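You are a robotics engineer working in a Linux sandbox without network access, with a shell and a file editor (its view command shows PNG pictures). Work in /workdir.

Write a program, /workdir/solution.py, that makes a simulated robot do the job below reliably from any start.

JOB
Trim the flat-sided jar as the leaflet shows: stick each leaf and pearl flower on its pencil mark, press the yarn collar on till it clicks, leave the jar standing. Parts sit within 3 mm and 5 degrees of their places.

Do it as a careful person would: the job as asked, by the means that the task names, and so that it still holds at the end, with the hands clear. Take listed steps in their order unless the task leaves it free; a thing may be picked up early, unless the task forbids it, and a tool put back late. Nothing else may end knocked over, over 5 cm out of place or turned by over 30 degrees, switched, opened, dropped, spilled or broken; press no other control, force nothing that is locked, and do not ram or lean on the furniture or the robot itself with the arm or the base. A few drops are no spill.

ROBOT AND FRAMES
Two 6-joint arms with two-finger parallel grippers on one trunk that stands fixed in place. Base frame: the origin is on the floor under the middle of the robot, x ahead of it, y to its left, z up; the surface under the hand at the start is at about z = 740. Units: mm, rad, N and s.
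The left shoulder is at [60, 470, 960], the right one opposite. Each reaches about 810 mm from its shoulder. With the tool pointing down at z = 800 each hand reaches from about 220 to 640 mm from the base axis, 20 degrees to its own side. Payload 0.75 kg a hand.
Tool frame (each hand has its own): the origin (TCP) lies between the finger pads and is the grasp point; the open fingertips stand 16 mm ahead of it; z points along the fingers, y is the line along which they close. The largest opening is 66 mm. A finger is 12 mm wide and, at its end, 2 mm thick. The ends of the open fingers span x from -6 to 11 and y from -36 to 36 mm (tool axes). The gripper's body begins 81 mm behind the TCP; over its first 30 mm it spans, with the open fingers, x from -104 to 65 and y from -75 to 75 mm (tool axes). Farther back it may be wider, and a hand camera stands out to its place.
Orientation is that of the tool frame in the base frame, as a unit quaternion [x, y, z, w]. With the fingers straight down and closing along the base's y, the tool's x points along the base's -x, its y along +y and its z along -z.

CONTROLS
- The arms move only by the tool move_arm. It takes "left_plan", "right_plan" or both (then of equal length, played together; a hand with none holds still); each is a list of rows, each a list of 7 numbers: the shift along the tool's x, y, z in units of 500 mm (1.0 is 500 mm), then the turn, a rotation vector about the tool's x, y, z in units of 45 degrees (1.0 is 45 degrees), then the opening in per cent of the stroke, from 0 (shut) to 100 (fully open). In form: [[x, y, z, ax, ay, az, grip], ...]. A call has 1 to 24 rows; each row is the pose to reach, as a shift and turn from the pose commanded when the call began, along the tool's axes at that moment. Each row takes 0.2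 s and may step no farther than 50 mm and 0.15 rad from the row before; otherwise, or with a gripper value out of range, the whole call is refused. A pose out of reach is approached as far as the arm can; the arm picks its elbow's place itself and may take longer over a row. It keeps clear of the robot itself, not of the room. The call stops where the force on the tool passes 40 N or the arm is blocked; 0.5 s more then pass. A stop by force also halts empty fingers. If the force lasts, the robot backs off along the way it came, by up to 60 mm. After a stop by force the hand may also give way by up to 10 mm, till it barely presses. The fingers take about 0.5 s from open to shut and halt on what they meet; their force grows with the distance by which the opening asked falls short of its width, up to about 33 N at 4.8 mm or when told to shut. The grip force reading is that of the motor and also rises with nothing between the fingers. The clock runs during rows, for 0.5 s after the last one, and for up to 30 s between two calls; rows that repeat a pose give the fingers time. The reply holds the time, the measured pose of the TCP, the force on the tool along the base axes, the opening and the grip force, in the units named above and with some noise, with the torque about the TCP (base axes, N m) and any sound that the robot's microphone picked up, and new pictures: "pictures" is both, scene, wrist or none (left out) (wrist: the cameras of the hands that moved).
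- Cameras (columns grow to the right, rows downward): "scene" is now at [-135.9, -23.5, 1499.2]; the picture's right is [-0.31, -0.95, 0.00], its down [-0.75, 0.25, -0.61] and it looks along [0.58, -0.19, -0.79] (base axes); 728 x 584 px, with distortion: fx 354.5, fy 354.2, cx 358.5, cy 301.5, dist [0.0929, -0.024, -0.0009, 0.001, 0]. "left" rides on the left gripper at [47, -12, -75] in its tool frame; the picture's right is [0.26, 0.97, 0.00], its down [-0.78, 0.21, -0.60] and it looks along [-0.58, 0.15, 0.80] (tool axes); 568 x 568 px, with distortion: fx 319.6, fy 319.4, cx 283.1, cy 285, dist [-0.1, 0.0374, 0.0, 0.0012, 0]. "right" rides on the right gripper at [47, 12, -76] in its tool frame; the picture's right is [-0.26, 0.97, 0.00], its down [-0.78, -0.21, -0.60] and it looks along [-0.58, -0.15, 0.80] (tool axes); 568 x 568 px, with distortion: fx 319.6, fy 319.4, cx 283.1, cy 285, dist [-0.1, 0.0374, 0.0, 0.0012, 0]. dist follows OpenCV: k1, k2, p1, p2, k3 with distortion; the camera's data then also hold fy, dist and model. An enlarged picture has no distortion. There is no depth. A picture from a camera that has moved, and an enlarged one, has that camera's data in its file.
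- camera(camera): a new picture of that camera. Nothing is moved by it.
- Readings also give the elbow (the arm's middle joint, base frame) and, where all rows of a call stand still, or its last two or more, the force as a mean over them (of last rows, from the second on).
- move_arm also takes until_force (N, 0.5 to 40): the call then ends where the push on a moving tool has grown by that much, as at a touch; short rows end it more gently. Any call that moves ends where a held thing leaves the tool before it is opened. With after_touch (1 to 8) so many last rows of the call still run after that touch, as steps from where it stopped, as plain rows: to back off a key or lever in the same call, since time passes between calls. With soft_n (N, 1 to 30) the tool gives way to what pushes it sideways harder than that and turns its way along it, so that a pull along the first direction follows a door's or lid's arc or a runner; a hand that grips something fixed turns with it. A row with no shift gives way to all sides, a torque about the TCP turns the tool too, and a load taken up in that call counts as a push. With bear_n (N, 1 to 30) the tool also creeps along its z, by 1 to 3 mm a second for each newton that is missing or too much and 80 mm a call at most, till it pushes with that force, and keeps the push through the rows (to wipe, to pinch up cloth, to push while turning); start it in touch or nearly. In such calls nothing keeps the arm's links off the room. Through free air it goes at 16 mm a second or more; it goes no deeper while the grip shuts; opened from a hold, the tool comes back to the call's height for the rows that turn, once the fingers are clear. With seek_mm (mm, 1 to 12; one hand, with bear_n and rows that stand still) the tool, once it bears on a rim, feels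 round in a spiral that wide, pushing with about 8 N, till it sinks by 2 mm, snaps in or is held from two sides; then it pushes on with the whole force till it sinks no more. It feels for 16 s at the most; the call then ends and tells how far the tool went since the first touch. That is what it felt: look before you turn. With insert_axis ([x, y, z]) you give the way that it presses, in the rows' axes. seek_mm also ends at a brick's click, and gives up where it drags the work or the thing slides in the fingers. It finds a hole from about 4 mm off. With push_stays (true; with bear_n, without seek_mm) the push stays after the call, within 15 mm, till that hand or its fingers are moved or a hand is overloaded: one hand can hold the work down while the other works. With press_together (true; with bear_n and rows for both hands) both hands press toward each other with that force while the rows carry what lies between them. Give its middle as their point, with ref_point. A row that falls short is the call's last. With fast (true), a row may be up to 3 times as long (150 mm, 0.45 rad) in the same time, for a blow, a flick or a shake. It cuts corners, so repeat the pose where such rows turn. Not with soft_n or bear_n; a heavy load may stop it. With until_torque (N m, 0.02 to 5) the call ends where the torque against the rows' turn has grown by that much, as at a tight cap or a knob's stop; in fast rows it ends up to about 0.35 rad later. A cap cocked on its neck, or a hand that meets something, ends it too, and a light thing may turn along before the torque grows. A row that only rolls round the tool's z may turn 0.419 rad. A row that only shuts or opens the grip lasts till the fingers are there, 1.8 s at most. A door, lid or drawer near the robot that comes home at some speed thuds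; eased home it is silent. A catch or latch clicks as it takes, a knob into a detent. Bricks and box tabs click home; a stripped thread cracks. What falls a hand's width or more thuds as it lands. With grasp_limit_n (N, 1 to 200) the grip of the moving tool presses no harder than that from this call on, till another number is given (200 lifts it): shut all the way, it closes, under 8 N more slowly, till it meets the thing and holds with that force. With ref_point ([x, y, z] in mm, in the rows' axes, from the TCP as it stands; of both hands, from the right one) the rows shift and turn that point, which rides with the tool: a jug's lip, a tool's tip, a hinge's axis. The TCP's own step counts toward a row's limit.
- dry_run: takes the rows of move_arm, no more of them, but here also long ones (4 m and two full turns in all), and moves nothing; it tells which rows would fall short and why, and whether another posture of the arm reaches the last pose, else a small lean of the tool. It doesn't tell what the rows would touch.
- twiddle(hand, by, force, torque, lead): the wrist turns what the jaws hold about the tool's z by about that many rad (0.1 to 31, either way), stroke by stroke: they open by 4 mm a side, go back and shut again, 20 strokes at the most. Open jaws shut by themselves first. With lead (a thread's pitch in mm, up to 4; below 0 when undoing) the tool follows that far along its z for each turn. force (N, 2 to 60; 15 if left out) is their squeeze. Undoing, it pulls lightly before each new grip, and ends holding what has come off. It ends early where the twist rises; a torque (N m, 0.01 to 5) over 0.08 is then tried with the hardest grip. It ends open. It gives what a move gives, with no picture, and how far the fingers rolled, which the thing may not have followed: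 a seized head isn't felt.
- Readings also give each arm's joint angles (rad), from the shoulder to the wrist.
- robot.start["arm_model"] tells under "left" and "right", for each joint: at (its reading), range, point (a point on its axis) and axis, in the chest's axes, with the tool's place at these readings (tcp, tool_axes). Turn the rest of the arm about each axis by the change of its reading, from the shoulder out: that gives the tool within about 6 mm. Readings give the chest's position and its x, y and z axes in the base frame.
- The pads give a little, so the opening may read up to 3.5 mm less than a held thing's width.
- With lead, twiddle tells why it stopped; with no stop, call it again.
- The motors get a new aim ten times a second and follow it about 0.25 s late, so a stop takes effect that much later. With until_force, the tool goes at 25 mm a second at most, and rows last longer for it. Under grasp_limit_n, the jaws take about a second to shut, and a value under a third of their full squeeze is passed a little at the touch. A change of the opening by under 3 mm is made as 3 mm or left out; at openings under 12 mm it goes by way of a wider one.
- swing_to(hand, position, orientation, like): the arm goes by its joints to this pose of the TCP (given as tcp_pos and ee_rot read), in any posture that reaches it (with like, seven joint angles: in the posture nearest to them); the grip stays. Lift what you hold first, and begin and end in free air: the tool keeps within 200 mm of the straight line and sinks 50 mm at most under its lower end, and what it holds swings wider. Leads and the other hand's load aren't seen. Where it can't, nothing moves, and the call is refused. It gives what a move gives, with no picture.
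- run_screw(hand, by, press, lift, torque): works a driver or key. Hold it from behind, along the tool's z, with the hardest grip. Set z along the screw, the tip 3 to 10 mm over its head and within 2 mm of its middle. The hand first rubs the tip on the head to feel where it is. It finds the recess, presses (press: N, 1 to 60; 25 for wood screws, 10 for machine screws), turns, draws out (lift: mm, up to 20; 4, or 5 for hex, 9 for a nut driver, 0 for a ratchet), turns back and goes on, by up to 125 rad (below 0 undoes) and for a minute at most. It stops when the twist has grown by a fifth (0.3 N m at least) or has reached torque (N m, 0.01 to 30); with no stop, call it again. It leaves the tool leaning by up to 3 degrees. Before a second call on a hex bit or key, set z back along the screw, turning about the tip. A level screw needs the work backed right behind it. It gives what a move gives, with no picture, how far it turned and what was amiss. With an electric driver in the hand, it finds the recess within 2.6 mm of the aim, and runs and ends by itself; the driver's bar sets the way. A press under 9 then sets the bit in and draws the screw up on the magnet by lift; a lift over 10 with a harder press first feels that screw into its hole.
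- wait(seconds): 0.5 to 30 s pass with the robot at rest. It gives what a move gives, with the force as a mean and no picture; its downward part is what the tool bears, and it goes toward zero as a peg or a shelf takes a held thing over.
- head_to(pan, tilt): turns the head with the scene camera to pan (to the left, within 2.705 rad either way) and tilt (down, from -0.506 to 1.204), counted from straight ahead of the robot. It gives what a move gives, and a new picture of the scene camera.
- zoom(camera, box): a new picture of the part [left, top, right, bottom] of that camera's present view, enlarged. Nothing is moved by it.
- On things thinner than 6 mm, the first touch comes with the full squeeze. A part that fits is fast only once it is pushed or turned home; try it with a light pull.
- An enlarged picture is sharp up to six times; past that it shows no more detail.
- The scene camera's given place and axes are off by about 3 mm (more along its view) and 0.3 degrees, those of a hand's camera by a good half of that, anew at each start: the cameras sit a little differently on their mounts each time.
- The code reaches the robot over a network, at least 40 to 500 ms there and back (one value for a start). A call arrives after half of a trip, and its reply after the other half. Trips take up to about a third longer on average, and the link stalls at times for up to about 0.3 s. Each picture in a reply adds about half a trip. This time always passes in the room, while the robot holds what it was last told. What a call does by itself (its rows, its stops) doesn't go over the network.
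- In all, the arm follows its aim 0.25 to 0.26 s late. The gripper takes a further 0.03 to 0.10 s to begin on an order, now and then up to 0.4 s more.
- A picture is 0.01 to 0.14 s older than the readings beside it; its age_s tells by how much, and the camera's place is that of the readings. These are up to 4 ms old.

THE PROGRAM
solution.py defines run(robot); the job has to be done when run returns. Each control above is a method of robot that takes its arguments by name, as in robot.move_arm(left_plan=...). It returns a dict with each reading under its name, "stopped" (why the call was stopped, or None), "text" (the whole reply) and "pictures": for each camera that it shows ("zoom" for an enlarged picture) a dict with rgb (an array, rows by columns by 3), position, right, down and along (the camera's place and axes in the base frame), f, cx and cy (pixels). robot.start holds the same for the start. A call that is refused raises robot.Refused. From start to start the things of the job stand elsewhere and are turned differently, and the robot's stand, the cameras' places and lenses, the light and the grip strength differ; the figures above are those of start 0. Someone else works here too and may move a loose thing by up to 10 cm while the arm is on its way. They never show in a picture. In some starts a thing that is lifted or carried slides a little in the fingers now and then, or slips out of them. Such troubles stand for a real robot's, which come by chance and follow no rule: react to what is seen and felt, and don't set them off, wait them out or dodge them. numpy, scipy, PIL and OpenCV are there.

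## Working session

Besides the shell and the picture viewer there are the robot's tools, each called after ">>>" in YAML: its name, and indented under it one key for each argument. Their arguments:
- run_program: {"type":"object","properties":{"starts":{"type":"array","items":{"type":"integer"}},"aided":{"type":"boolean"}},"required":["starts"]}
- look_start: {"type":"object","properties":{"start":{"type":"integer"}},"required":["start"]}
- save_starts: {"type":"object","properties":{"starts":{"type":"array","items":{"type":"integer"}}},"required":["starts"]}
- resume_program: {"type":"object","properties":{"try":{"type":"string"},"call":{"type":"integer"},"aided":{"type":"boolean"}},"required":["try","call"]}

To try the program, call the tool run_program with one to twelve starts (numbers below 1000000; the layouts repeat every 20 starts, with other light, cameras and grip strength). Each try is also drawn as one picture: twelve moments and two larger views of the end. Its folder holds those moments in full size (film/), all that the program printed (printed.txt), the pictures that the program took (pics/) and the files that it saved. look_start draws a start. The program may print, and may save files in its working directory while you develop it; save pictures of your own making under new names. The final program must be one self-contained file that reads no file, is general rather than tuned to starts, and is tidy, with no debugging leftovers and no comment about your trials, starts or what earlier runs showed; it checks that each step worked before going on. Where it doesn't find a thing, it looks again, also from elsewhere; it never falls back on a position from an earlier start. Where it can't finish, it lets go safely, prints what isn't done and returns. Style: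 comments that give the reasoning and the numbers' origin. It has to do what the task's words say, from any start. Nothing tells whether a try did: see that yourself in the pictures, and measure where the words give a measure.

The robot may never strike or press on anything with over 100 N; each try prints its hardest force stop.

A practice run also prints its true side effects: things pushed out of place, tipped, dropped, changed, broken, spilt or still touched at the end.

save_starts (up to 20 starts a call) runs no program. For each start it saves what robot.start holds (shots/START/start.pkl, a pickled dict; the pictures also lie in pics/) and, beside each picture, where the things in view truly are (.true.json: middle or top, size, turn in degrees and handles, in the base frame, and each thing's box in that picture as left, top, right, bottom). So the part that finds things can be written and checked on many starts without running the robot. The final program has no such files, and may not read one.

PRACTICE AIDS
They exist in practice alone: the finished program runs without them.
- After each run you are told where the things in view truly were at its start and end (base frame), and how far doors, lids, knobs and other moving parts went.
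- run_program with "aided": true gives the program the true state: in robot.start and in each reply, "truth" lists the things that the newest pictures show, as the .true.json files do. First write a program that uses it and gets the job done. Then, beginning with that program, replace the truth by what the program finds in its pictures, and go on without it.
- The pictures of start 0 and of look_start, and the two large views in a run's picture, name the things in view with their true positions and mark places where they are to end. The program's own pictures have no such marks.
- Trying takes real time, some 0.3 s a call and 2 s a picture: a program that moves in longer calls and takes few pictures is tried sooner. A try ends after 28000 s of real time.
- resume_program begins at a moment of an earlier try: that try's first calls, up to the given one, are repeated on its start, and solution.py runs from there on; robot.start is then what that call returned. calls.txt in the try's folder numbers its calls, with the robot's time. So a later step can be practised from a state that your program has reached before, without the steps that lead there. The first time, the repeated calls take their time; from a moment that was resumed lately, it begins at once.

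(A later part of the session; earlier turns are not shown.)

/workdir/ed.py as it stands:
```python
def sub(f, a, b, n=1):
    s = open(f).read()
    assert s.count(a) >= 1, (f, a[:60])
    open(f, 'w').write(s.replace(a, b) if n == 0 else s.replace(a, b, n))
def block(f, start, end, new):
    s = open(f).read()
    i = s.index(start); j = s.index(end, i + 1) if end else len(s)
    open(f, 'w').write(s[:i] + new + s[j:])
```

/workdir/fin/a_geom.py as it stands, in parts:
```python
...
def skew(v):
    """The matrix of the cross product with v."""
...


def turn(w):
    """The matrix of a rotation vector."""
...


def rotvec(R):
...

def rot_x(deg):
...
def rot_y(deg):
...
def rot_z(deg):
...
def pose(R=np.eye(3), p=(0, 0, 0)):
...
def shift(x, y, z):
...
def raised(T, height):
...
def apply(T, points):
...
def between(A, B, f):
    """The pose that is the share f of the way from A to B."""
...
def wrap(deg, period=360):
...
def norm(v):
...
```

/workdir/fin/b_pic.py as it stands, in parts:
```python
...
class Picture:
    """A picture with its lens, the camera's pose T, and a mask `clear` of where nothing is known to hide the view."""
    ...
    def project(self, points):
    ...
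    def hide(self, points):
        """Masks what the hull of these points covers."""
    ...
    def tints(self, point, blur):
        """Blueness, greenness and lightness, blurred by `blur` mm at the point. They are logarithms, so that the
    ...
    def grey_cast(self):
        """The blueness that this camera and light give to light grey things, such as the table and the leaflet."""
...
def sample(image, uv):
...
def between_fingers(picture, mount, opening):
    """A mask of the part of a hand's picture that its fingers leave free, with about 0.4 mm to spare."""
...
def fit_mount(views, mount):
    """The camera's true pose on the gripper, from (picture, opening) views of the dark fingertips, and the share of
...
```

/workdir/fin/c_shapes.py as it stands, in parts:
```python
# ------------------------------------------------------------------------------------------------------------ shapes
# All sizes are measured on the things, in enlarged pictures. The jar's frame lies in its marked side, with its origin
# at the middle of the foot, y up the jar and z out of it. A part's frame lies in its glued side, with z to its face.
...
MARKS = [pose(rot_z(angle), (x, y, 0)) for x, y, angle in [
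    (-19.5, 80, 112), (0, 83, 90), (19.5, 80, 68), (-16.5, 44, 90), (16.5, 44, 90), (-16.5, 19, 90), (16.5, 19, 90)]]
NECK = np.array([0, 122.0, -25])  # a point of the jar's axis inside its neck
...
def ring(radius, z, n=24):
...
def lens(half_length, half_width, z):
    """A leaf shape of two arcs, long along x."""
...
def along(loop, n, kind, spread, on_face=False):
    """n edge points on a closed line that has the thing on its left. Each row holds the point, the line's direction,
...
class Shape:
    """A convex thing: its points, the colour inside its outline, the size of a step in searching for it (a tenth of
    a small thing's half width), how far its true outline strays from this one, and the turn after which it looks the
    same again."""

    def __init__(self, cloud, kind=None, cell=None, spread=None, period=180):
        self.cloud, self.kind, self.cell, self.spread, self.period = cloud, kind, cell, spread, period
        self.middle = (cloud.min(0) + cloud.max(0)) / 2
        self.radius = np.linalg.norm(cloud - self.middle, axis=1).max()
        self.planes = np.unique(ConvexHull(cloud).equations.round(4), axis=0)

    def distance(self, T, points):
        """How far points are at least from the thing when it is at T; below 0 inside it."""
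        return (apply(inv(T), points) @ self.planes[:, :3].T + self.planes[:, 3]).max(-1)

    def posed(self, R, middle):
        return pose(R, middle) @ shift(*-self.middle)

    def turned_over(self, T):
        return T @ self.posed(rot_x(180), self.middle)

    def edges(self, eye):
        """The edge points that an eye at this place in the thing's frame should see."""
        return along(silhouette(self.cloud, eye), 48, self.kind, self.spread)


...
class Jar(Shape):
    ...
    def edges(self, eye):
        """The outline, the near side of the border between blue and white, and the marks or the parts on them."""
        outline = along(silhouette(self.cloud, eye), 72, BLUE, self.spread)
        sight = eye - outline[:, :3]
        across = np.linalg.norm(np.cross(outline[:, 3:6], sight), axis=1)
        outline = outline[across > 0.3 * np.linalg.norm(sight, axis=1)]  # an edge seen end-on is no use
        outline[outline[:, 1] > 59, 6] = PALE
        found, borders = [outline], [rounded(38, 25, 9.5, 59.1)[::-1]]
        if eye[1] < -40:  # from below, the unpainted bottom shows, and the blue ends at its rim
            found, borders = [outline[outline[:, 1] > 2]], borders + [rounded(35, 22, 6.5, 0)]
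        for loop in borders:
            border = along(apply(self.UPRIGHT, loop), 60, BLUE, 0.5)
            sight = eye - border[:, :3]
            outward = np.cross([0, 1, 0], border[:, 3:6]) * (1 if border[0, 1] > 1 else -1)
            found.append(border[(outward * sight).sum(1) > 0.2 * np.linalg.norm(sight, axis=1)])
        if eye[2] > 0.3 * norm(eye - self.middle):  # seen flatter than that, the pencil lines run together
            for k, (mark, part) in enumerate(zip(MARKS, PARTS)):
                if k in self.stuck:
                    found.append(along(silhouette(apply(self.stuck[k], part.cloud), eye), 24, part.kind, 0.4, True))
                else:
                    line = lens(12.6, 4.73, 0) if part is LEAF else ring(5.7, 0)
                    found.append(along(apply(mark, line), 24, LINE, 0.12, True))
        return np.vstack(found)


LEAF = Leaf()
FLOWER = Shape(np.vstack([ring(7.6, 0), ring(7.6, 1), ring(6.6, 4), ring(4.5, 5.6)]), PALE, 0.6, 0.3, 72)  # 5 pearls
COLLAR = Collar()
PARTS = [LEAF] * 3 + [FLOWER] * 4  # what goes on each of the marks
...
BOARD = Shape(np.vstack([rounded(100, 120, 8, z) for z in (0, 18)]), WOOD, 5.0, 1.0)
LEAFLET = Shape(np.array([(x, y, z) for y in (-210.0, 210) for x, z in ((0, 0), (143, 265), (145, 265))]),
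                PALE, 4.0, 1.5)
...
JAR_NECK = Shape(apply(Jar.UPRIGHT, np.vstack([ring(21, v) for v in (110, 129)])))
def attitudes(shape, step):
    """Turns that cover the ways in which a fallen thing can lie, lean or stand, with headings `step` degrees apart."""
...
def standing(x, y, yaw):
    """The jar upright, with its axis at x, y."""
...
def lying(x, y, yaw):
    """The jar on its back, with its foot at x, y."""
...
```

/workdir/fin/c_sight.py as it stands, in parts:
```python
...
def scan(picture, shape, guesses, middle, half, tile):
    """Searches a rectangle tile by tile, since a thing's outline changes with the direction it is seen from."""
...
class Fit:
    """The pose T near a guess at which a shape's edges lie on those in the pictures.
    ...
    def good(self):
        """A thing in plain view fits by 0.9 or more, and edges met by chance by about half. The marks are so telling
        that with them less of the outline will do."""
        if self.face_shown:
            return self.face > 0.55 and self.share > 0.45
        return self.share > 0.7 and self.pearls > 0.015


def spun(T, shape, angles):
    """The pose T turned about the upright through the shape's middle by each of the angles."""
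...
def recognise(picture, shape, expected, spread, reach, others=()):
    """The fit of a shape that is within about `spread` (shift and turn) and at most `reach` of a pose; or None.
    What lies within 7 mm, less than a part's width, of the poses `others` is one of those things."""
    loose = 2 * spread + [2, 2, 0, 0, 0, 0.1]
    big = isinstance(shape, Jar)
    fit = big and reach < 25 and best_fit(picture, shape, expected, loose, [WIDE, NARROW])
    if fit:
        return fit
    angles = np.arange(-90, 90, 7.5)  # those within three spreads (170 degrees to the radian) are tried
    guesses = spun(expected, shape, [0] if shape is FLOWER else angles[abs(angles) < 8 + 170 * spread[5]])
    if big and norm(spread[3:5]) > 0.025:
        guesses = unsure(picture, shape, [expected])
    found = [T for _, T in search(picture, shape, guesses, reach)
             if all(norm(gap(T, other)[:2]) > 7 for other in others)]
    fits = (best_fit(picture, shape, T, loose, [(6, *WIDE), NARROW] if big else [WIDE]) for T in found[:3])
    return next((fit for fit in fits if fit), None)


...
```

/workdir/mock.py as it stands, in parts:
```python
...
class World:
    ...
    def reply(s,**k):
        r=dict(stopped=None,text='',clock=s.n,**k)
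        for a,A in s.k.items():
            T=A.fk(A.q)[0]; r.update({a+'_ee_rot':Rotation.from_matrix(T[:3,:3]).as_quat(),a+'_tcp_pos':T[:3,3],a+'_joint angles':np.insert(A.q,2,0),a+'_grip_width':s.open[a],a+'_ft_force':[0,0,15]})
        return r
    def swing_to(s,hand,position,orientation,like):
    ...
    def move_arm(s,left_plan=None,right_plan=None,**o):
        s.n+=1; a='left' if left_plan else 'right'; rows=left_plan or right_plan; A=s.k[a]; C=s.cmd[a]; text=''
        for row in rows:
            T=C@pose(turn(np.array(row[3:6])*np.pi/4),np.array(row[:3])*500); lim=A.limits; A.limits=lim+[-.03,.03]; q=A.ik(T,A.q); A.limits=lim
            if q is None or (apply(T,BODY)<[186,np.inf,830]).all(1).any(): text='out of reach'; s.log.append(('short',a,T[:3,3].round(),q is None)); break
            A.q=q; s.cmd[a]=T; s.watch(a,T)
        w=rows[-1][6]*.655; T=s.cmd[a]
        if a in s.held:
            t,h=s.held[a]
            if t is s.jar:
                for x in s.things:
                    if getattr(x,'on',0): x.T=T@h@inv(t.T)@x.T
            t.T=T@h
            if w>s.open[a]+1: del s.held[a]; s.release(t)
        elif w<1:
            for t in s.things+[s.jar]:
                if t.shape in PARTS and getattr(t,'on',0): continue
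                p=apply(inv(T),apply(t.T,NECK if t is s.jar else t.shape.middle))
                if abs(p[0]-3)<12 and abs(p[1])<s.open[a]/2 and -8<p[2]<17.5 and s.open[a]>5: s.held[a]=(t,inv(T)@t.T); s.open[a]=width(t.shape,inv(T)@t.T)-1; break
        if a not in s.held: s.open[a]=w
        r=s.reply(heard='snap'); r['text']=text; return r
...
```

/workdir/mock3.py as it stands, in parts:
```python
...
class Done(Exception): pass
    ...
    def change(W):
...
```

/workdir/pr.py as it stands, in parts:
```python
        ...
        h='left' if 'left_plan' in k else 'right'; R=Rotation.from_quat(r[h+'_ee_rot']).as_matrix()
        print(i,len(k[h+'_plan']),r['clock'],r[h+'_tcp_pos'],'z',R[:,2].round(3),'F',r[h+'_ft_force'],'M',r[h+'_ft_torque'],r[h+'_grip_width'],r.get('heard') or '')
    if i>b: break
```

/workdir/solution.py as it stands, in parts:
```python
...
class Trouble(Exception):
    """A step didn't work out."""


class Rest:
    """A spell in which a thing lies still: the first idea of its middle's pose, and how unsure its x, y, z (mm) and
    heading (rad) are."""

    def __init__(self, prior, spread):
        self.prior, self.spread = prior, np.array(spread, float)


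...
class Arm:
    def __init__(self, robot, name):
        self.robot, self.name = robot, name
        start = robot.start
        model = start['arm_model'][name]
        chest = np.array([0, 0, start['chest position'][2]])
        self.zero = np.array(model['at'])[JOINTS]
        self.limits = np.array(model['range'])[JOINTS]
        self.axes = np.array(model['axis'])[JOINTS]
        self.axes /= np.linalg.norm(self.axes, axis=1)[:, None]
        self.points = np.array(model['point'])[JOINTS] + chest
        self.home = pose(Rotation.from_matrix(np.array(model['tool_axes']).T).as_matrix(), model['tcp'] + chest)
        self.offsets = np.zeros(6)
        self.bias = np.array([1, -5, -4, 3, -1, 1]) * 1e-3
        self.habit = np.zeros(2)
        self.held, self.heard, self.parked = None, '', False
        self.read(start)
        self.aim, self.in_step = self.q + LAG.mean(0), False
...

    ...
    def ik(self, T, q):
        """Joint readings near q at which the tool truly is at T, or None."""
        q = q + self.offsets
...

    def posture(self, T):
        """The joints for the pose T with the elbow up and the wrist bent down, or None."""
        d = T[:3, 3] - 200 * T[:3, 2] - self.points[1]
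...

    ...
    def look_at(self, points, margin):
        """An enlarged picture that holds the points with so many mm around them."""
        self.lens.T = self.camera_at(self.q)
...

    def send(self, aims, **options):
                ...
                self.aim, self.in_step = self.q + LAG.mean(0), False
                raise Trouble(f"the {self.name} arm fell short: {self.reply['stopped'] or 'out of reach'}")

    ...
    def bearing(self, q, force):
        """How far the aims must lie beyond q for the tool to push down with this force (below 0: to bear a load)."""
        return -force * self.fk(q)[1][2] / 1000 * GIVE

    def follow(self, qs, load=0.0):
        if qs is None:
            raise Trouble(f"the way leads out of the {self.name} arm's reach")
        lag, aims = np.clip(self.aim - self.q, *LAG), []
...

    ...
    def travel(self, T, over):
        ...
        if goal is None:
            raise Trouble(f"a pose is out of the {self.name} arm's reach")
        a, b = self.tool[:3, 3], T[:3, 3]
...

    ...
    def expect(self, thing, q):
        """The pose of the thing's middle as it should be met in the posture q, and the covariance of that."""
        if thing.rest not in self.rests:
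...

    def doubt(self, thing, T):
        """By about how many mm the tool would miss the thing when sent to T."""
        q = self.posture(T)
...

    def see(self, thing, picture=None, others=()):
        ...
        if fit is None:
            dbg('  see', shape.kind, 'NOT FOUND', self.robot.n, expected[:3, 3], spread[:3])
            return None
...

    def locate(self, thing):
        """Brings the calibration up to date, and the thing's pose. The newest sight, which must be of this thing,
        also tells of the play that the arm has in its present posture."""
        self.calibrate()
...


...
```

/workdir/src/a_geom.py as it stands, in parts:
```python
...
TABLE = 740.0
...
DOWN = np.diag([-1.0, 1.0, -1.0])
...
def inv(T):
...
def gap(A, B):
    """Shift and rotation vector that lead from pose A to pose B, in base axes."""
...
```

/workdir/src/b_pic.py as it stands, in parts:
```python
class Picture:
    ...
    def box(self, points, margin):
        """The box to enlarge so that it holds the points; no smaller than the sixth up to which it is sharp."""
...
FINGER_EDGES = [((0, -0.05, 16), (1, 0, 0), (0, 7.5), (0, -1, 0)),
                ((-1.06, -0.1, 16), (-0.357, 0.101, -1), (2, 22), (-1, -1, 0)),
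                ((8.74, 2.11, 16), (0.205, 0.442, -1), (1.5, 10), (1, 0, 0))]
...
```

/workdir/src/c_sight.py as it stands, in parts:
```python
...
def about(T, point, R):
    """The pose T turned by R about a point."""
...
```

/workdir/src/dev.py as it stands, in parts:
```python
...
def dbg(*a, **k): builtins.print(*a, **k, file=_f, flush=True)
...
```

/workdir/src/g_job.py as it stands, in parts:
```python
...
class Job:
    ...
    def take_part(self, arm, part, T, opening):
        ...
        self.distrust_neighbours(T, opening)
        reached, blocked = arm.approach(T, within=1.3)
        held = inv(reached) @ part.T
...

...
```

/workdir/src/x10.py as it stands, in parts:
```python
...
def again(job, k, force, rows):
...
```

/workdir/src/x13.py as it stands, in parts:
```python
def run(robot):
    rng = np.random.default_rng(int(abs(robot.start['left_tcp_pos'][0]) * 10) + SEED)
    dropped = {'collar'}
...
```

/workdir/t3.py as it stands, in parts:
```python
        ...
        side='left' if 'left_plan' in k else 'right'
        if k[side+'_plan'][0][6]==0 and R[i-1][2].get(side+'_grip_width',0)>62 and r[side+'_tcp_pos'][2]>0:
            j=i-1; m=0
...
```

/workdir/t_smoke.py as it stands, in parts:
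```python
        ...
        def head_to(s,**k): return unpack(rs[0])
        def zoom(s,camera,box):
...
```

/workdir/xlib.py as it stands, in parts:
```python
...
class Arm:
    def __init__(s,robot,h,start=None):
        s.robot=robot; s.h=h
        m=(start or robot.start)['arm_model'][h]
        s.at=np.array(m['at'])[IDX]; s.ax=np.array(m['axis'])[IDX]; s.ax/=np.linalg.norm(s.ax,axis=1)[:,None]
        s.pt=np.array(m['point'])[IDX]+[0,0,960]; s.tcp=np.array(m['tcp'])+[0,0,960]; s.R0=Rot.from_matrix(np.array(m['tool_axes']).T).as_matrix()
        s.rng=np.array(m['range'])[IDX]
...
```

```bash
cd /workdir/fin && cat > /tmp/e.py <<'EOF'
from ed import *
sub('fin/c_shapes.py', """    \"\"\"A convex thing: its points, the colour inside its outline, the size of a step in searching for it (a tenth of
    a small thing's half width), how far its true outline strays from this one, and the turn after which it looks the
    same again.\"\"\"
""", """    \"\"\"A convex thing: its points, the `kind` of colour inside its outline, the `cell` by which it is searched for
    (small against the thing), the `spread` by which its true outline strays from this one, and the `period` of turn
    after which it looks the same again.\"\"\"
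""")
sub('fin/c_shapes.py', "# from below, the unpainted bottom shows, and the blue ends at its rim", "# from well beyond the foot its bottom shows, and the blue ends at the rim of that")
sub('fin/c_sight.py', """    angles = np.arange(-90, 90, 7.5)  # those within three spreads (170 degrees to the radian) are tried
    guesses = spun(expected, shape, [0] if shape is FLOWER else angles[abs(angles) < 8 + 170 * spread[5]])
""", """    angles = np.arange(-90, 90, 7.5)
    angles = angles[abs(angles) < 8 + 3 * np.degrees(spread[5])]
    guesses = spun(expected, shape, [0] if shape is FLOWER else angles)
""")
sub('fin/c_sight.py', """A thing in plain view fits by 0.9 or more, and edges met by chance by about half. The marks are so telling
        that with them less of the outline will do.""", """A thing in plain view fits by 0.9 or more, and edges met by chance seldom by 0.7. The marks are so telling
        that with them less of the outline will do.""")
EOF
cd /workdir; PYTHONPATH=.:$PYTHONPATH python3 /tmp/e.py; cd fin; cat > d_arm.py <<'EOF'
# -------------------------------------------------------------------------------------------------------------- arms

JOINTS = [0, 1, 3, 4, 5, 6]  # of the seven readings; the third is always 0
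# Command less reading, in rad, with a joint moving down its range and up it: its friction and the arm's weight, as
# the readings show them. Between the two the joint sticks.
LAG = np.array([[-4.5, -27, -12, -4, -6, -4], [4.5, -5, 4, 4, 4, 4]]) * 1e-3
# A joint is taken this far aside, more than its friction, so that it comes to its goal from a known side.
RUN_IN = np.array([-12, -10, -15, -15, 10, -15]) * 1e-3
DRIFT = np.array([-0.9, 0, 0])  # the readings creep on by this much in the seconds after such a move
GIVE = np.array([0, 1 / 265, 1 / 227, 0, 0, 0])  # rad per N m of shoulder and elbow, from lag against read force
# Corners of the gripper and the wrist (tool frame), which the robot won't bring near its own platform.
BODY = np.array([(-104, 15, -100), (-104, -15, -100), (0, 75, -60), (0, -75, -60), (65, 0, -85),
                 (45, 0, -200), (-45, 0, -200), (0, 45, -200), (0, -45, -200)])
PLATFORM = np.array([205, np.inf, 836])  # it ends at x = 178 and z = 833; the rest is for the readings' error


class Trouble(Exception):
    """A step didn't work out."""


class Rest:
    """A spell in which a thing lies still: the first idea of its middle's pose, and how unsure its x, y, z (mm) and
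    heading (rad) are."""

    def __init__(self, prior, spread):
        self.prior, self.spread = prior, np.array(spread, float)


class Thing:
    """A shape at the pose T. Putting it elsewhere begins a new rest, for which the earlier sights of it don't count."""

    def __init__(self, shape, T, spread):
        self.shape = shape
        self.put(T, spread)

    def put(self, T, spread):
        self.T, self.rest = T, Rest(T @ shift(*self.shape.middle), spread)

    @property
    def middle(self):
        return apply(self.T, self.shape.middle)


class Arm:
    """One arm with its camera. `q` are its joint readings, `aim` the joints last commanded, and `offsets` what must be
    added to the readings to give the true joints. `held` is a thing and its pose in the tool's frame, or None."""

    def __init__(self, robot, name):
        self.robot, self.name = robot, name
        start = robot.start
        model = start['arm_model'][name]
        chest = np.array([0, 0, start['chest position'][2]])
        self.zero = np.array(model['at'])[JOINTS]
        self.limits = np.array(model['range'])[JOINTS]
        self.axes = np.array(model['axis'])[JOINTS]
        self.axes /= np.linalg.norm(self.axes, axis=1)[:, None]
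        self.points = np.array(model['point'])[JOINTS] + chest
        self.home = pose(Rotation.from_matrix(np.array(model['tool_axes']).T).as_matrix(), model['tcp'] + chest)
        self.offsets = np.zeros(6)
        self.bias = np.array([1, -5, -4, 3, -1, 1]) * 1e-3  # the lag at the end of an approach; each one improves it
        self.habit = np.zeros(2)  # by how much the parts that this hand puts down tend to miss their marks
        self.held, self.heard, self.parked = None, '', False
        self.read(start)
        self.aim, self.in_step = self.q + LAG.mean(0), False  # only a guess, till a swing sets the command outright
        self.grip = 100.0
        self.lens = Picture(start['pictures'][name])
        self.cast = self.lens.grey_cast()
        self.mount = self.given_mount = inv(self.fk(self.q)[0]) @ self.lens.T
        self.tilt = np.zeros(3)
        self.rests, self.sights, self.covariance = {}, [], None

    # ---- kinematics

    def fk(self, q):
        """The tool's pose at the joints q, and its Jacobian."""
        R, t = np.eye(3), np.zeros(3)
        axes, points = np.empty((6, 3)), np.empty((6, 3))
        for i, (axis, point) in enumerate(zip(self.axes, self.points)):
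            axes[i], points[i] = R @ axis, R @ point + t
            R = R @ turn(axis * (q[i] - self.zero[i]))
            t = points[i] - R @ point
        T = pose(R, t) @ self.home
        return T, np.vstack([np.cross(axes, T[:3, 3] - points).T, axes.T])

    def spare(self, q):
        """How far each joint is from the end of its range."""
        return np.minimum(q - self.limits[:, 0], self.limits[:, 1] - q)

    def ik(self, T, q):
        """Joint readings near q at which the tool truly is at T, or None."""
        q = q + self.offsets
        weight = np.r_[1, 1, 1, 300, 300, 300]  # a radian counts as a link's length
        for _ in range(40):
            now, J = self.fk(q)
            e, J = gap(now, T) * weight, J * weight[:, None]
            if abs(e).max() < 0.01:
                q = q - self.offsets
                return q if self.spare(q).min() > 0.012 else None
            step = np.linalg.solve(J.T @ J + np.eye(6), J.T @ e)
            q = q + step * min(1, 0.4 / max(abs(step).max(), 1e-9))
        return None

    def posture(self, T):
        """The joints for the pose T with the elbow up and the wrist bent down, or None."""
        # The first guess takes upper arm and forearm (306 and 300 mm in the arm's model) as equal, and the wrist as
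        # 200 mm behind the TCP. Shoulder and elbow read 1.385 and 0.195 with the arm stretched out level.
        d = T[:3, 3] - 200 * T[:3, 2] - self.points[1]
        reach = norm(d)
        if reach > 598:
            return None
        bend = np.arccos(reach / 606)
        mirror = self.axes[0, 2]
        q = np.array([mirror * np.arctan2(d[1], d[0]), 1.385 - bend - np.arcsin(d[2] / reach), 2 * bend + 0.195,
                      0, 0, 0])
        wrist = Rotation.from_matrix(self.fk(q)[0][:3, :3].T @ T[:3, :3])
        q[3:] = wrist.as_euler('ZYZ') * [mirror, 1, mirror]
        q = self.ik(T, q)
        # With the wrist nearly straight its two rolls would whirl.
        if q is None or q[4] < 0.3 or (apply(self.fk(q)[0], BODY) < PLATFORM).all(1).any():
            return None
        return q

    def postures(self, poses):
        """The joints for these poses, or None unless the tool can go through them without the wrist unwinding. Each
        joint keeps some range in hand, for the offsets and for what later looks may change."""
        qs = []
        for T in poses:
            q = self.posture(T)
            if q is None or (self.spare(q) < [0.045, 0.045, 0.045, 0.2, 0.045, 0.2]).any():
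                return None
            if qs and abs(q - qs[-1]).max() > 1.3:
                return None
            qs.append(q)
        return np.array(qs)

    def solve(self, poses, q):
        """The joints' way from q through closely spaced poses, or None."""
        qs = [q]
        for T in poses:
            q = self.ik(T, q)
            if q is None:
                return None
            qs.append(q)
        return np.array(qs)

    def outward(self, point):
        """The heading from the shoulder to the point."""
        return np.degrees(np.arctan2(*(point - self.points[1])[1::-1]))

    def view(self, point, distance, lean, side=0, roll=0):
        """The tool's pose from which the camera, at (47, 12, -75) on it, sees the point just past the fingertips."""
        R = rot_z(self.outward(point) + side) @ rot_y(-lean) @ rot_z(roll) @ DOWN
        return pose(R, point - R @ [47 - 0.25 * distance, 0, distance - 75])

    # ---- readings

    def agree(self, q, said):
        """The joints near q that put the tool at the pose that was read. Each counts by the digits it is read to:
        0.1 mm, about 0.7 mrad, and 1 mrad for the joints."""
        T, J = self.fk(q)
        weight = np.r_[10, 10, 10, 1500, 1500, 1500]
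        return q + np.linalg.lstsq(np.vstack([J * weight[:, None], 1000 * np.eye(6)]),
                                   np.r_[gap(T, said) * weight, np.zeros(6)], rcond=None)[0]

    def read(self, reply):
        self.reply = reply
        said = pose(Rotation.from_quat(reply[self.name + '_ee_rot']).as_matrix(), reply[self.name + '_tcp_pos'])
        self.q = self.agree(np.array(reply[self.name + '_joint angles'])[JOINTS], said)
        self.opening = reply[self.name + '_grip_width']
        self.force = np.array(reply[self.name + '_ft_force'])
        self.heard += str(reply.get('heard') or '')

    @property
    def tool(self):
        """Where the tool truly is, as far as is known."""
        return self.fk(self.q + self.offsets)[0]

    def camera_at(self, q):
        return self.fk(q + self.offsets)[0] @ self.mount @ pose(turn(self.tilt))

    def look(self, box):
        """An enlarged picture from the hand's camera, with that camera's true pose and the fingers masked."""
        picture = Picture(self.robot.zoom(camera=self.name, box=box)['pictures']['zoom'], self.cast)
        self.q = picture.q = self.agree(self.q, picture.T @ inv(self.given_mount))
        picture.T = self.camera_at(self.q)
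        picture.clear = between_fingers(picture, self.mount, self.opening)
        return picture

    def look_at(self, points, margin):
        """An enlarged picture that holds the points with so many mm around them."""
        self.lens.T = self.camera_at(self.q)
        return self.look(self.lens.box(points, margin))

    # ---- moving

    def send(self, aims, **options):
        """Moves through joint aims. Rows count from the last command, so that is what is kept track of. They keep a
        tenth under the 50 mm and 0.15 rad that a row may step, and a call takes 24 of them."""
        path = [self.aim]
        for aim in aims:
            step = gap(self.fk(path[-1])[0], self.fk(aim)[0])
            n = int(max(norm(step[:3]) / 45, norm(step[3:]) / 0.135)) + 1
            path += list(np.linspace(path[-1], aim, n + 1)[1:])
        for first in range(1, len(path), 24):
            back, rows = inv(self.fk(self.aim)[0]), []
            for self.aim in path[first:first + 24]:
                step = back @ self.fk(self.aim)[0]
                rows.append([*map(float, np.r_[step[:3, 3] / 500, rotvec(step[:3, :3]) / (np.pi / 4)]), self.grip])
            self.read(self.robot.move_arm(**{self.name + '_plan': rows}, **options))
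            if self.reply['stopped'] or 'out of reach' in self.reply['text']:
                self.aim, self.in_step = self.q + LAG.mean(0), False
                raise Trouble(f"the {self.name} arm fell short: {self.reply['stopped'] or 'out of reach'}")

    def swing(self, T):
        """Sets the command outright, to the pose T that the tool is already near."""
        q = self.posture(T)
        T = self.fk(q)[0]
        self.read(self.robot.swing_to(hand=self.name, position=T[:3, 3].tolist(),
                                      orientation=Rotation.from_matrix(T[:3, :3]).as_quat().tolist(),
                                      like=np.insert(q, 2, 0).tolist()))
        self.aim, self.in_step = q, True

    def jaws(self, opening, force=200):
        """Opens to so many mm of the 65.5 mm stroke, or shuts with at most this force; 200 is no limit."""
        self.grip = float(np.clip(opening / 0.655, 0, 100))
        self.send([self.aim] * 2, grasp_limit_n=force)

    def bearing(self, q, force):
        """How far the aims must lie beyond q for the tool to push down with this force (below 0: to bear a load)."""
        return -force * self.fk(q)[1][2] / 1000 * GIVE

    def follow(self, qs, load=0.0):
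        """Moves along the joints' way qs, aiming ahead of each joint by its lag and by what a load makes it sag."""
        if qs is None:
            raise Trouble(f"the way leads out of the {self.name} arm's reach")
        lag, aims = np.clip(self.aim - self.q, *LAG), []
        for step, q in zip(np.diff(qs, axis=0), qs[1:]):
            lag = np.where(step > 4e-4, LAG[1], np.where(step < -4e-4, LAG[0], lag))
            aims.append(q + lag + self.bearing(q, -load))
        self.send(aims)

    def move(self, T, step=20, load=0.0):
        """In a straight line to T, by `step` mm a row."""
        start = self.tool
        d = gap(start, T)
        n = int(max(norm(d[:3]) / step, norm(d[3:]) / 0.09)) + 1
        self.follow(self.solve([between(start, T, (i + 1) / n) for i in range(n)], self.q), load)

    def travel(self, T, over):
        """Through free air to T: up to the height `over`, across and down; straight there if it is close by. The wrist
        turns by its joints, so that it never runs into the end of their range."""
        goal = self.posture(T)
        if goal is None:
            raise Trouble(f"a pose is out of the {self.name} arm's reach")
        a, b = self.tool[:3, 3], T[:3, 3]
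        if norm(a[:2] - b[:2]) < 25 and norm(gap(self.tool, T)[3:]) < 0.6:
            over = 0
        # Each corner is a point and the share of the turn that is done there.
        corners = np.array([[*a, 0], [*a[:2], max(a[2], over), 0], [*b[:2], max(b[2], over), 1], [*b, 1]])
        qs = [self.q]
        for first, last in zip(corners, corners[1:]):
            leg = last - first
            n = int(np.ceil(max(norm(leg[:3]) / 35, leg[3] * abs(goal - self.q).max() / 0.1)))
            for point in np.linspace(first, last, n + 1)[1:]:
                seed = self.q + (goal - self.q) * point[3]
                q = self.ik(pose(self.fk(seed + self.offsets)[0][:3, :3], point[:3]), seed)
                qs.append(seed if q is None else q)
        self.parked = False
        self.follow(np.array(qs))
        if not self.in_step:
            self.swing(T)

    def park(self):
        """Goes ahead of the arm's own shoulder and high up, out of the head's view and the other arm's way."""
        if not self.parked:
            self.travel(pose(DOWN, [300, np.sign(self.points[1, 1]) * 470, 1000]), 930)
            self.parked = True

    def settle(self, T):
        """Moves to T in a straight line, then aims off by what the joints miss it by; tells how far off it ends. It
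        aims a little high first, as the arm tends to sag, and stops at a force that friction can't explain."""
        self.move(raised(T, 2.5), step=12)
        goal = self.ik(T, self.q)
        for attempt in range(5):
            miss = norm(gap(T, self.tool)[:3])
            dbg('  settle', gap(T, self.tool)[:3], self.force)
            if goal is None or miss < 2.2 + 0.4 * attempt or norm(self.force) > 14:
                break
            self.send([self.aim + goal - self.q] * 2)
        return norm(gap(T, self.tool)[:3])

    def approach(self, T, within):
        """Comes down on T, again while the readings miss it by more than about `within`. Gives the pose that the tool
        has come to, and whether it rests on something short of T.

        Small corrections are lost in the joints' friction. So each try starts afresh with a run-in, after which every
        joint arrives from the same side, and goes straight down for the last 14 mm, to pass beside a part.
        """
        q = self.ik(shift(*-DRIFT) @ T, self.q)
        if q is None:
            raise Trouble(f"a pose is out of the {self.name} arm's reach")
        J = self.fk(q + self.offsets)[1]
        up = np.linalg.solve(J, [0, 0, 7, 0, 0, 0])
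        for attempt in range(4):
            aim = q + self.bias
            before = aim + 2 * up + RUN_IN - 0.7 * (LAG[1] - LAG[0]) * (RUN_IN < 0)
            lift = [self.aim + 2 * up] if self.tool[2, 3] < T[2, 3] + 8 else [(self.aim + before) / 2]
            self.send(lift + [before, before, aim + 2 * up + RUN_IN / 2, aim + 2 * up, aim + up, aim + up / 3, aim])
            reached = shift(*DRIFT) @ self.tool
            miss = gap(T, reached)
            dbg('   approach', miss[:3], np.degrees(miss[3:]), np.round(self.bias * 1e3, 1), self.force)
            blocked = miss[2] > 1.8 and self.force[2] > 6  # both are beyond what free approaches scatter by
            if not blocked:  # about half of a miss is chance, so less than half of it is learnt
                self.bias -= 0.4 * np.linalg.solve(J, np.clip(miss, -2.5, 2.5) * [1, 1, 1, 0, 0, 1])
            if max(norm(miss[:2]), abs(miss[2])) < within * (1 + 0.2 * attempt) or (blocked and attempt):
                break
        return reached, blocked

    def push(self, force, rows):
        """Presses straight down from where the tool rests, harder over so many rows, holds that for a second and eases
        off again. Tells how hard it pressed, and where the tool was then. Aiming below the work would also push
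        sideways and drag it; the soft joints are wound up for a purely downward force instead."""
        aim, more = self.aim.copy(), self.bearing(self.q, force)
        self.send([aim + more * min(row / rows, 1) for row in range(1, rows + 4)])
        pressed, T = self.force[2], self.tool
        self.send([aim + more / 2, aim])
        return pressed, T

    # ---- calibration
    # The unknowns are the six joint offsets, a small tilt of the camera, and x, y, z and heading of every thing at
    # rest that this arm has seen. A thing that is seen from several postures must stay put, which gives them all.

    def find_mount(self):
        """Finds where the camera sits from the fingertips, nearly shut and wide open; the box holds both."""
        views = []
        for opening in (20, 66):
            self.jaws(opening)
            views.append((self.look([134, 70, 434, 370]), self.opening))
        mount, share = fit_mount(views, self.given_mount)
        dbg('mount', (inv(self.given_mount) @ mount)[:3, 3], share)
        if share > 0.6:
            self.mount = mount

    def landmark(self, rest):
        """The best estimate of a resting thing's middle."""
        x = self.rests[rest]
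        return pose(turn([0, 0, x[3]]) @ rest.prior[:3, :3], rest.prior[:3, 3] + x[:3])

    def sensitivity(self, rest, q, point):
        """How a sight of a landmark at this point changes with all the unknowns, and the covariance of the arm's play:
        what fixed offsets leave unexplained, about 1 mrad a joint, and 0.2 mm and 1 mrad for the camera."""
        tool, J = self.fk(q + self.offsets)
        camera = self.camera_at(q)
        H = np.zeros((6, 9 + 4 * len(self.rests)))
        H[:, :6] = np.vstack([J[:3] - skew(point - tool[:3, 3]) @ J[3:], J[3:]])
        H[:, 6:9] = np.vstack([-skew(point - camera[:3, 3]) @ camera[:3, :3], camera[:3, :3]])
        H[[0, 1, 2, 5], 9 + 4 * list(self.rests).index(rest) + np.arange(4)] = -1
        return H, H[:, :6] @ H[:, :6].T * 1e-6 + np.diag([0.04] * 3 + [1e-6] * 3)

    def calibrate(self):
        """Least squares over all sights. The 2 to 6 degrees that the task gives for the hand make about 0.03 rad a
        joint, and 0.3 degrees for a camera are 0.006. A sight that misses by five times its error counts half."""
        spread = np.concatenate([[0.03] * 6, [0.006] * 3, *[rest.spread for rest in self.rests]])
        for first in (True, False, False):
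            x = np.concatenate([self.offsets, self.tilt, *self.rests.values()])
            rows, misses = [np.diag(1 / spread)], [x / spread]
            for rest, q, relative, covariance in self.sights:
                seen = self.camera_at(q) @ relative
                H, play = self.sensitivity(rest, q, seen[:3, 3])
                whiten = np.linalg.inv(np.linalg.cholesky(covariance + play))
                miss = whiten @ gap(self.landmark(rest), seen)
                trust = 1 if first else 1 / np.sqrt(1 + miss @ miss / 30)
                rows.append(trust * whiten @ H)
                misses.append(trust * miss)
            A = np.vstack(rows)
            self.covariance = np.linalg.inv(A.T @ A)
            x = x - self.covariance @ A.T @ np.concatenate(misses)
            self.offsets, self.tilt = x[:6], x[6:9]
            self.rests = dict(zip(self.rests, x[9:].reshape(-1, 4)))

    def expect(self, thing, q):
        """The pose of the thing's middle as it should be met in the posture q, and the covariance of that."""
        if thing.rest not in self.rests:
            self.rests[thing.rest] = np.zeros(4)
            self.calibrate()
        middle = self.landmark(thing.rest)
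        H, play = self.sensitivity(thing.rest, q, middle[:3, 3])
        return middle, H @ self.covariance @ H.T + play

    def doubt(self, thing, T):
        """By about how many mm the tool would miss the thing when sent to T."""
        q = self.posture(T)
        return np.sqrt(np.trace(self.expect(thing, self.q if q is None else q)[1][:3, :3]))

    def see(self, thing, picture=None, others=()):
        """Looks for the thing within three spreads of where it should be. If it is there, its pose and the calibration
        are brought up to date and the fit is given; else None."""
        shape, centre = thing.shape, shift(*thing.shape.middle)
        middle, doubt = self.expect(thing, self.q)
        spread = np.sqrt(np.diag(doubt))
        expected, reach = middle @ inv(centre), min(3 * norm(spread[:3]) + 6, 50)
        picture = picture or self.look_at(apply(expected, shape.cloud), 0.6 * reach)
        fit = recognise(picture, shape, expected, spread, reach, others)
        if fit is None:
            dbg('  see', shape.kind, 'NOT FOUND', self.robot.n, expected[:3, 3], spread[:3])
            return None
        miss = gap(middle, fit.T @ centre)
        surprise = miss @ np.linalg.solve(doubt + fit.covariance, miss)
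        dbg('  see', shape.kind, self.robot.n, 'miss', miss * [1, 1, 1, 57, 57, 57], 'sd', spread[:3], f'chi {surprise:.0f} share {fit.share:.2f} face {fit.face:.2f} pearls {fit.pearls:.2f}')
        if norm(miss[3:5]) > 0.07 + 4 * norm(spread[3:5]):  # it has tipped, or is something else
            return None
        if surprise > 35:  # far beyond chance for six numbers: the thing has been moved
            moved = shift(*miss[:2], 0) @ about(expected, middle[:3, 3], turn([0, 0, miss[5]]))
            thing.put(moved, (15, 15, thing.rest.spread[2], 0.3))
            self.expect(thing, self.q)
        self.sights.append((thing.rest, picture.q, inv(picture.T) @ fit.T @ centre, fit.covariance))
        self.locate(thing)
        picture.T = self.camera_at(picture.q)
        return fit

    def locate(self, thing):
        """Brings the calibration up to date, and the thing's pose. The newest sight, which must be of this thing,
        also tells of the play that the arm has in its present posture."""
        self.calibrate()
        _, q, relative, covariance = self.sights[-1]
        middle = self.landmark(thing.rest)
        play = self.sensitivity(thing.rest, q, middle[:3, 3])[1]
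        local = play @ np.linalg.solve(play + covariance, gap(middle, self.camera_at(q) @ relative))
        middle = pose(turn([0, 0, local[5]]) @ middle[:3, :3], middle[:3, 3] + local[:3])
        thing.T = middle @ shift(*-thing.shape.middle)


EOF
cat > e_plan.py <<'EOF'
# ---------------------------------------------------------------------------------------------------------- planning
# Grips and paths are picked from grids of candidates: those that reach and touch nothing, by the least cost. Room
# round the fingers weighs most in these costs; the small terms break ties toward an upright tool and an easy wrist.

TIP = np.array([3.5, 0, 16])  # the middle of a fingertip's end, which is 10.4 mm wide (see FINGER_EDGES)
PAD = np.array([2.7, 0, 6])  # the middle of the pads, 10 mm up from there
LEANS = (0, 15, -15, 30, -30, 38, -38, 45, -45, 51, -51)  # of the tool; beyond them its body meets the table
# The box round gripper and fingers that the task gives, and the gripper's front more closely, as pictures show it.
HAND = np.array([(x, y, z) for xs, w, z in (((-104, 65), 75, -81), ((-6, 11), 36, 16)) for x in xs for y in (-w, w)])
GRIPPER = np.array([(x, side * w, z) for side in (-1, -0.5, 0, 0.5, 1) for x, w, z in (
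    (-106, 24, -104), (-78, 24, -95), (-50, 24, -86), (-22, 77, -77), (22, 77, -77), (45, 27, -76), (67, 27, -76))])
# From the shoulder, seen from above, the tool reaches about 600 mm when it points straight down.
REACH_MARKS, REACH_NECK = 592, 580  # less some mm for a lying jar, and more for the height of a standing one


def fingers(opening):
    """Points on the fingers, which are wedges with a tip of 10.4 by 2.2 mm and the slopes of FINGER_EDGES."""
    return np.array([(x, side * (opening / 2 + thick), 16 - t) for t in (*range(0, 21, 3), 25, 35, 50)
                     for side in (-1, 1) for x in (-1.7 - 0.36 * t, 3.5, 8.7 + 0.2 * t)
                     for thick in (0, 2.2 + 0.44 * t)])


def on_pads(T, point):
    """How far a point between the jaws is inside the outline of the pads."""
    x, _, z = apply(inv(T), point)
    return min(16 - z, x + 1.7 + 0.36 * (16 - z), 8.7 + 0.2 * (16 - z) - x)


def width(shape, held):
    """The width between the jaws of a thing that has this pose in the tool's frame."""
    return shape.neck if isinstance(shape, Jar) else np.ptp(apply(held, shape.cloud)[:, 1])


def neck_grip(lean, around=0):
    """The tool in the jar's frame: `lean` degrees off the jar's axis, `around` degrees from the marked side. The pads
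    lie across the neck, with the fingers' lowest corner at 115.5 mm, clear of the shoulder at 112."""
    R = rot_y(around) @ rot_x(lean - 90) @ np.array([[0, -1.0, 0], [-1, 0, 0], [0, 0, -1]])
    a = np.radians(lean)
    return pose(R, np.array([0, 115.5 + 6 * np.sin(a) + 10 * np.cos(a), -25]) - R @ PAD)


def top_grip(height, turned=0, lean=0):
    """The tool in a part's frame: from above, with the fingertips' lower corner at this height. The more the tool
    leans, the less of the pads is beside a flat part, so the nearer that corner comes to its middle."""
    R, corner = rot_z(turned) @ rot_y(lean) @ DOWN, np.clip(lean / 35, -1, 1)
    return pose(R, [0, 0, height + 5.2 * (1 - abs(corner)) * abs(R[2, 0])] - R @ (TIP - [5.2 * corner, 0, 0]))


def backed(T):
    """The tool drawn back along its fingers till they are clear of the jar's neck."""
    return T @ shift(0, 0, -45)


def hovering(T, shape=None):
    """The tool so far above and behind its place that the camera sees that place past the fingertips, or past
    the collar in them."""
    return raised(T, 50) @ shift(-25, 0, 0) if shape is COLLAR else raised(T, 14) @ shift(-10, 0, -28)


def flipped(J):
    """The jar's pose with its two wide sides changed over."""
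    return J @ shift(0, 0, -50) @ pose(rot_y(180))


def is_upright(J):
    return J[2, 1] > 0.9


def upper_side(J):
    """By how many degrees a lying jar's upper side is round from the marked one."""
    return np.degrees(np.arctan2(J[2, 0], J[2, 2]))


def rising(J, n=15):
    """Poses that tip a lying jar up over the edge of its foot. Held level by its neck alone, it would droop."""
    edge = np.r_[apply(J, [0, 0, -25])[:2], TABLE]
    axis = np.cross(J[:3, 1], [0, 0, 1])
    return [about(J, edge, turn(axis * f * np.pi / 2)) for f in np.linspace(0, 1, n + 1)]


def on_its_back(J):
    """Where a standing jar comes to lie when it is tipped over the back edge of its foot."""
    return J @ shift(0, 0, -50) @ pose(rot_x(-90)) @ shift(0, 0, 50)


def gliding(J, to, angle, n=None):
    """Poses that take the jar's neck to a place while it turns about the upright by an angle."""
    neck = apply(J, NECK)
    way = np.r_[to[:2] - neck[:2], 0]
    n = n or int(max(norm(way) / 15, abs(angle) / 6)) + 1
    return [shift(*way * f) @ about(J, neck, rot_z(angle * f)) for f in np.linspace(0, 1, n + 1)]


def rectangle(left, right, low, high):
    corners = np.array([(left, low, 0), (right, low, 0), (right, high, 0), (left, high, 0)], float)
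    return along(corners, 44, 0, 0)[:, :3]


FOOT = rectangle(-38, 38, -50, 0)[:, [0, 2, 1]]  # the ground that the standing jar takes, in its frame
BED = rectangle(-40, 40, -50, 135)  # that of the lying one, together with where it stands before and after


class Table:
    """What is known to be table, and what stands and lies on it: the boards, the leaflet, the jar, the posts and the
    loose things. `hints` are places where the head may have seen a fallen thing, `disproved` those where a hand found
    none, and `failed_grips` tool poses that have not got the thing now wanted to its place."""

    def __init__(self):
        self.boards = self.leaflet = self.rim = self.jar = None
        self.things, self.posts, self.hints, self.disproved, self.failed_grips = [], [], [], [], []

    def lay_out(self, picture, boards, leaflet):
        """What lies between the boards is surely table, and so is the ground from there to the table's front edge: the
        first step in lightness, of 10 per cent, that runs along most of the way between them."""
        self.boards, self.leaflet, self.things = boards, leaflet, []
        corners = np.vstack([apply(B, BOARD.cloud) for B in boards])
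        xs, ys = corners[:, 0].min() - 4 - np.arange(0, 200, 4), np.linspace(*[B[1, 3] for B in boards], 40)
        grid = np.stack(np.meshgrid(xs, ys, [TABLE]), -1)[:, :, 0]
        light = sample(picture.tints(corners[0], 1), picture.project(grid))[..., 2]
        edge = np.median(abs(light[:, 3:] - light[:, :-3]), 0) > 0.1
        if edge.any():
            corners = np.vstack([corners, grid[[0, -1], edge.argmax()]])
        self.rim = ConvexHull(corners[:, :2]).equations

    def others(self, but=None):
        """The shapes and poses of the stuck parts and of the loose things."""
        return ([(PARTS[k], self.jar.T @ T) for k, T in self.jar.shape.stuck.items()]
                + [(thing.shape, thing.T) for thing in self.things if thing is not but])

    def ruled_out(self, place):
        return any(norm((place - other)[:2]) < 10 for other in self.disproved)

    def within(self, points):
        """How far points are inside what is surely table."""
        return -(points[..., :2] @ self.rim[:, :2].T + self.rim[:, 2]).max(-1)

    def off_boards(self, points):
        """The distance to the nearest board, seen from above; below 0 over one."""
        points = np.concatenate([points[..., :2], 0 * points[..., :1]], -1)
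        return np.min([(abs(apply(inv(B), points)[..., :2]) - [100, 120]).max(-1) for B in self.boards], 0)

    def off_leaflet(self, points):
        """The distance to the space behind the leaflet's face, which leans back by 143 mm over its 265."""
        x, y, z = np.moveaxis(apply(inv(self.leaflet), points), -1, 0)
        return np.max([0.47 * z - 0.88 * x, abs(y) - 210, z - 265], 0)

    def off_things(self, points):
        """The distance to the nearest loose thing, seen from above."""
        return np.min([np.linalg.norm(points[..., :2] - thing.T[:2, 3], axis=-1) - thing.shape.radius
                       for thing in self.things] + [np.full(points.shape[:-1], np.inf)], 0)

    def room(self, points):
        return np.minimum(self.off_boards(points), self.off_things(points))

    def off_bodies(self, points, but):
        """The distance to the jar, the posts and the other parts. A part may lie on the jar, so that counts as lower by
        the 4 mm of room that fingers are to have."""
        bodies = [(self.jar.shape, raised(self.jar.T, -4)), (JAR_NECK, self.jar.T), *self.others(but)]
        return np.min([shape.distance(T, points) for shape, T in bodies + self.posts], 0)

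    def off_walls(self, points):
        """The distance to the boards as solids."""
        return np.maximum(self.off_boards(points) - 1, points[..., 2] - TABLE - 18)

    def above_ground(self, points):
        return np.minimum(points[..., 2] - TABLE, self.off_walls(points))

    def clears(self, T, part, places=np.zeros(3)):
        """Whether the gripper's body is free of everything with the tool at T, shifted by each of `places`. Only the
        head has seen the leaflet, so that gets 12 mm more."""
        body = apply(T, GRIPPER) + places[..., None, :]
        return ((np.minimum(self.above_ground(body), self.off_bodies(body, part)).min(-1) > 0)
                & (self.off_leaflet(apply(T, HAND) + places[..., None, :]).min(-1) > 12))

    def finger_room(self, T, part, opening):
        """The room round the open fingers at T, up to the 4 mm that are enough. What the part lies on doesn't count.
        Each failure of a like grip takes 6 mm off, so that another one is tried."""
        points = apply(T, fingers(opening))
        failed = sum(norm(apply(T, TIP) - apply(F, TIP)) < 10 and abs(T[:3, 1] @ F[:3, 1]) > 0.9
                     and T[:3, 2] @ F[:3, 2] > 0.98 for F in self.failed_grips)
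        ground = self.above_ground(points + [0, 0, 4]) if points[:, 2].min() > TABLE + 16 else self.off_walls(points)
        return min(ground.min(), self.off_bodies(points, part).min(), 4) - 6 * failed

    def places(self, step):
        """A grid over the table."""
        grid = np.stack(np.meshgrid(np.arange(200, 750, step), np.arange(-650, 650, step), [0.0]), -1).reshape(-1, 3)
        return grid[self.within(grid) > 0]


def tipping(arm, J, leans=(70, 80, 60)):
    """The grip in which the arm can tip up a jar that lies at J, or None. At 70 degrees to the jar's axis the gripper
    is clear of the table all the way, and of the parts on the marked side."""
    for lean, aside in product(leans, (0, -12, 12, -22, 22, -33, 33)):
        grip = neck_grip(lean, upper_side(J) + aside)
        path = [T @ grip for T in rising(J, 3)]
        if arm.postures([backed(path[0]), *path, backed(path[-1])]) is not None:
            return grip
    return None


def beyond_reach(arms, J, places=np.zeros(3)):
    """By how much the farthest mark of a lying jar, shifted by each of `places`, is too far for its arm."""
    marks = apply(J, [mark[:3, 3] for mark in MARKS]) + places[..., None, :]
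    shoulders = np.array([arms[part is FLOWER].points[1] for part in PARTS])
    return np.linalg.norm((marks - shoulders)[..., :2], axis=-1).max(-1) - REACH_MARKS


def choose_bed(table, arms):
    """Where to lay the jar down: with the most to spare, up to 25 mm, to the boards, the table's rim and the arms'
    reach. At a yaw near 40 its neck points to the left arm, which has the leaves to put there, and its foot to the
    right one, which then tips it within the plane of its elbow. It must still do so if the jar ends 10 mm off."""
    places, options = table.places(6), []
    for yaw in range(10, 71, 5):
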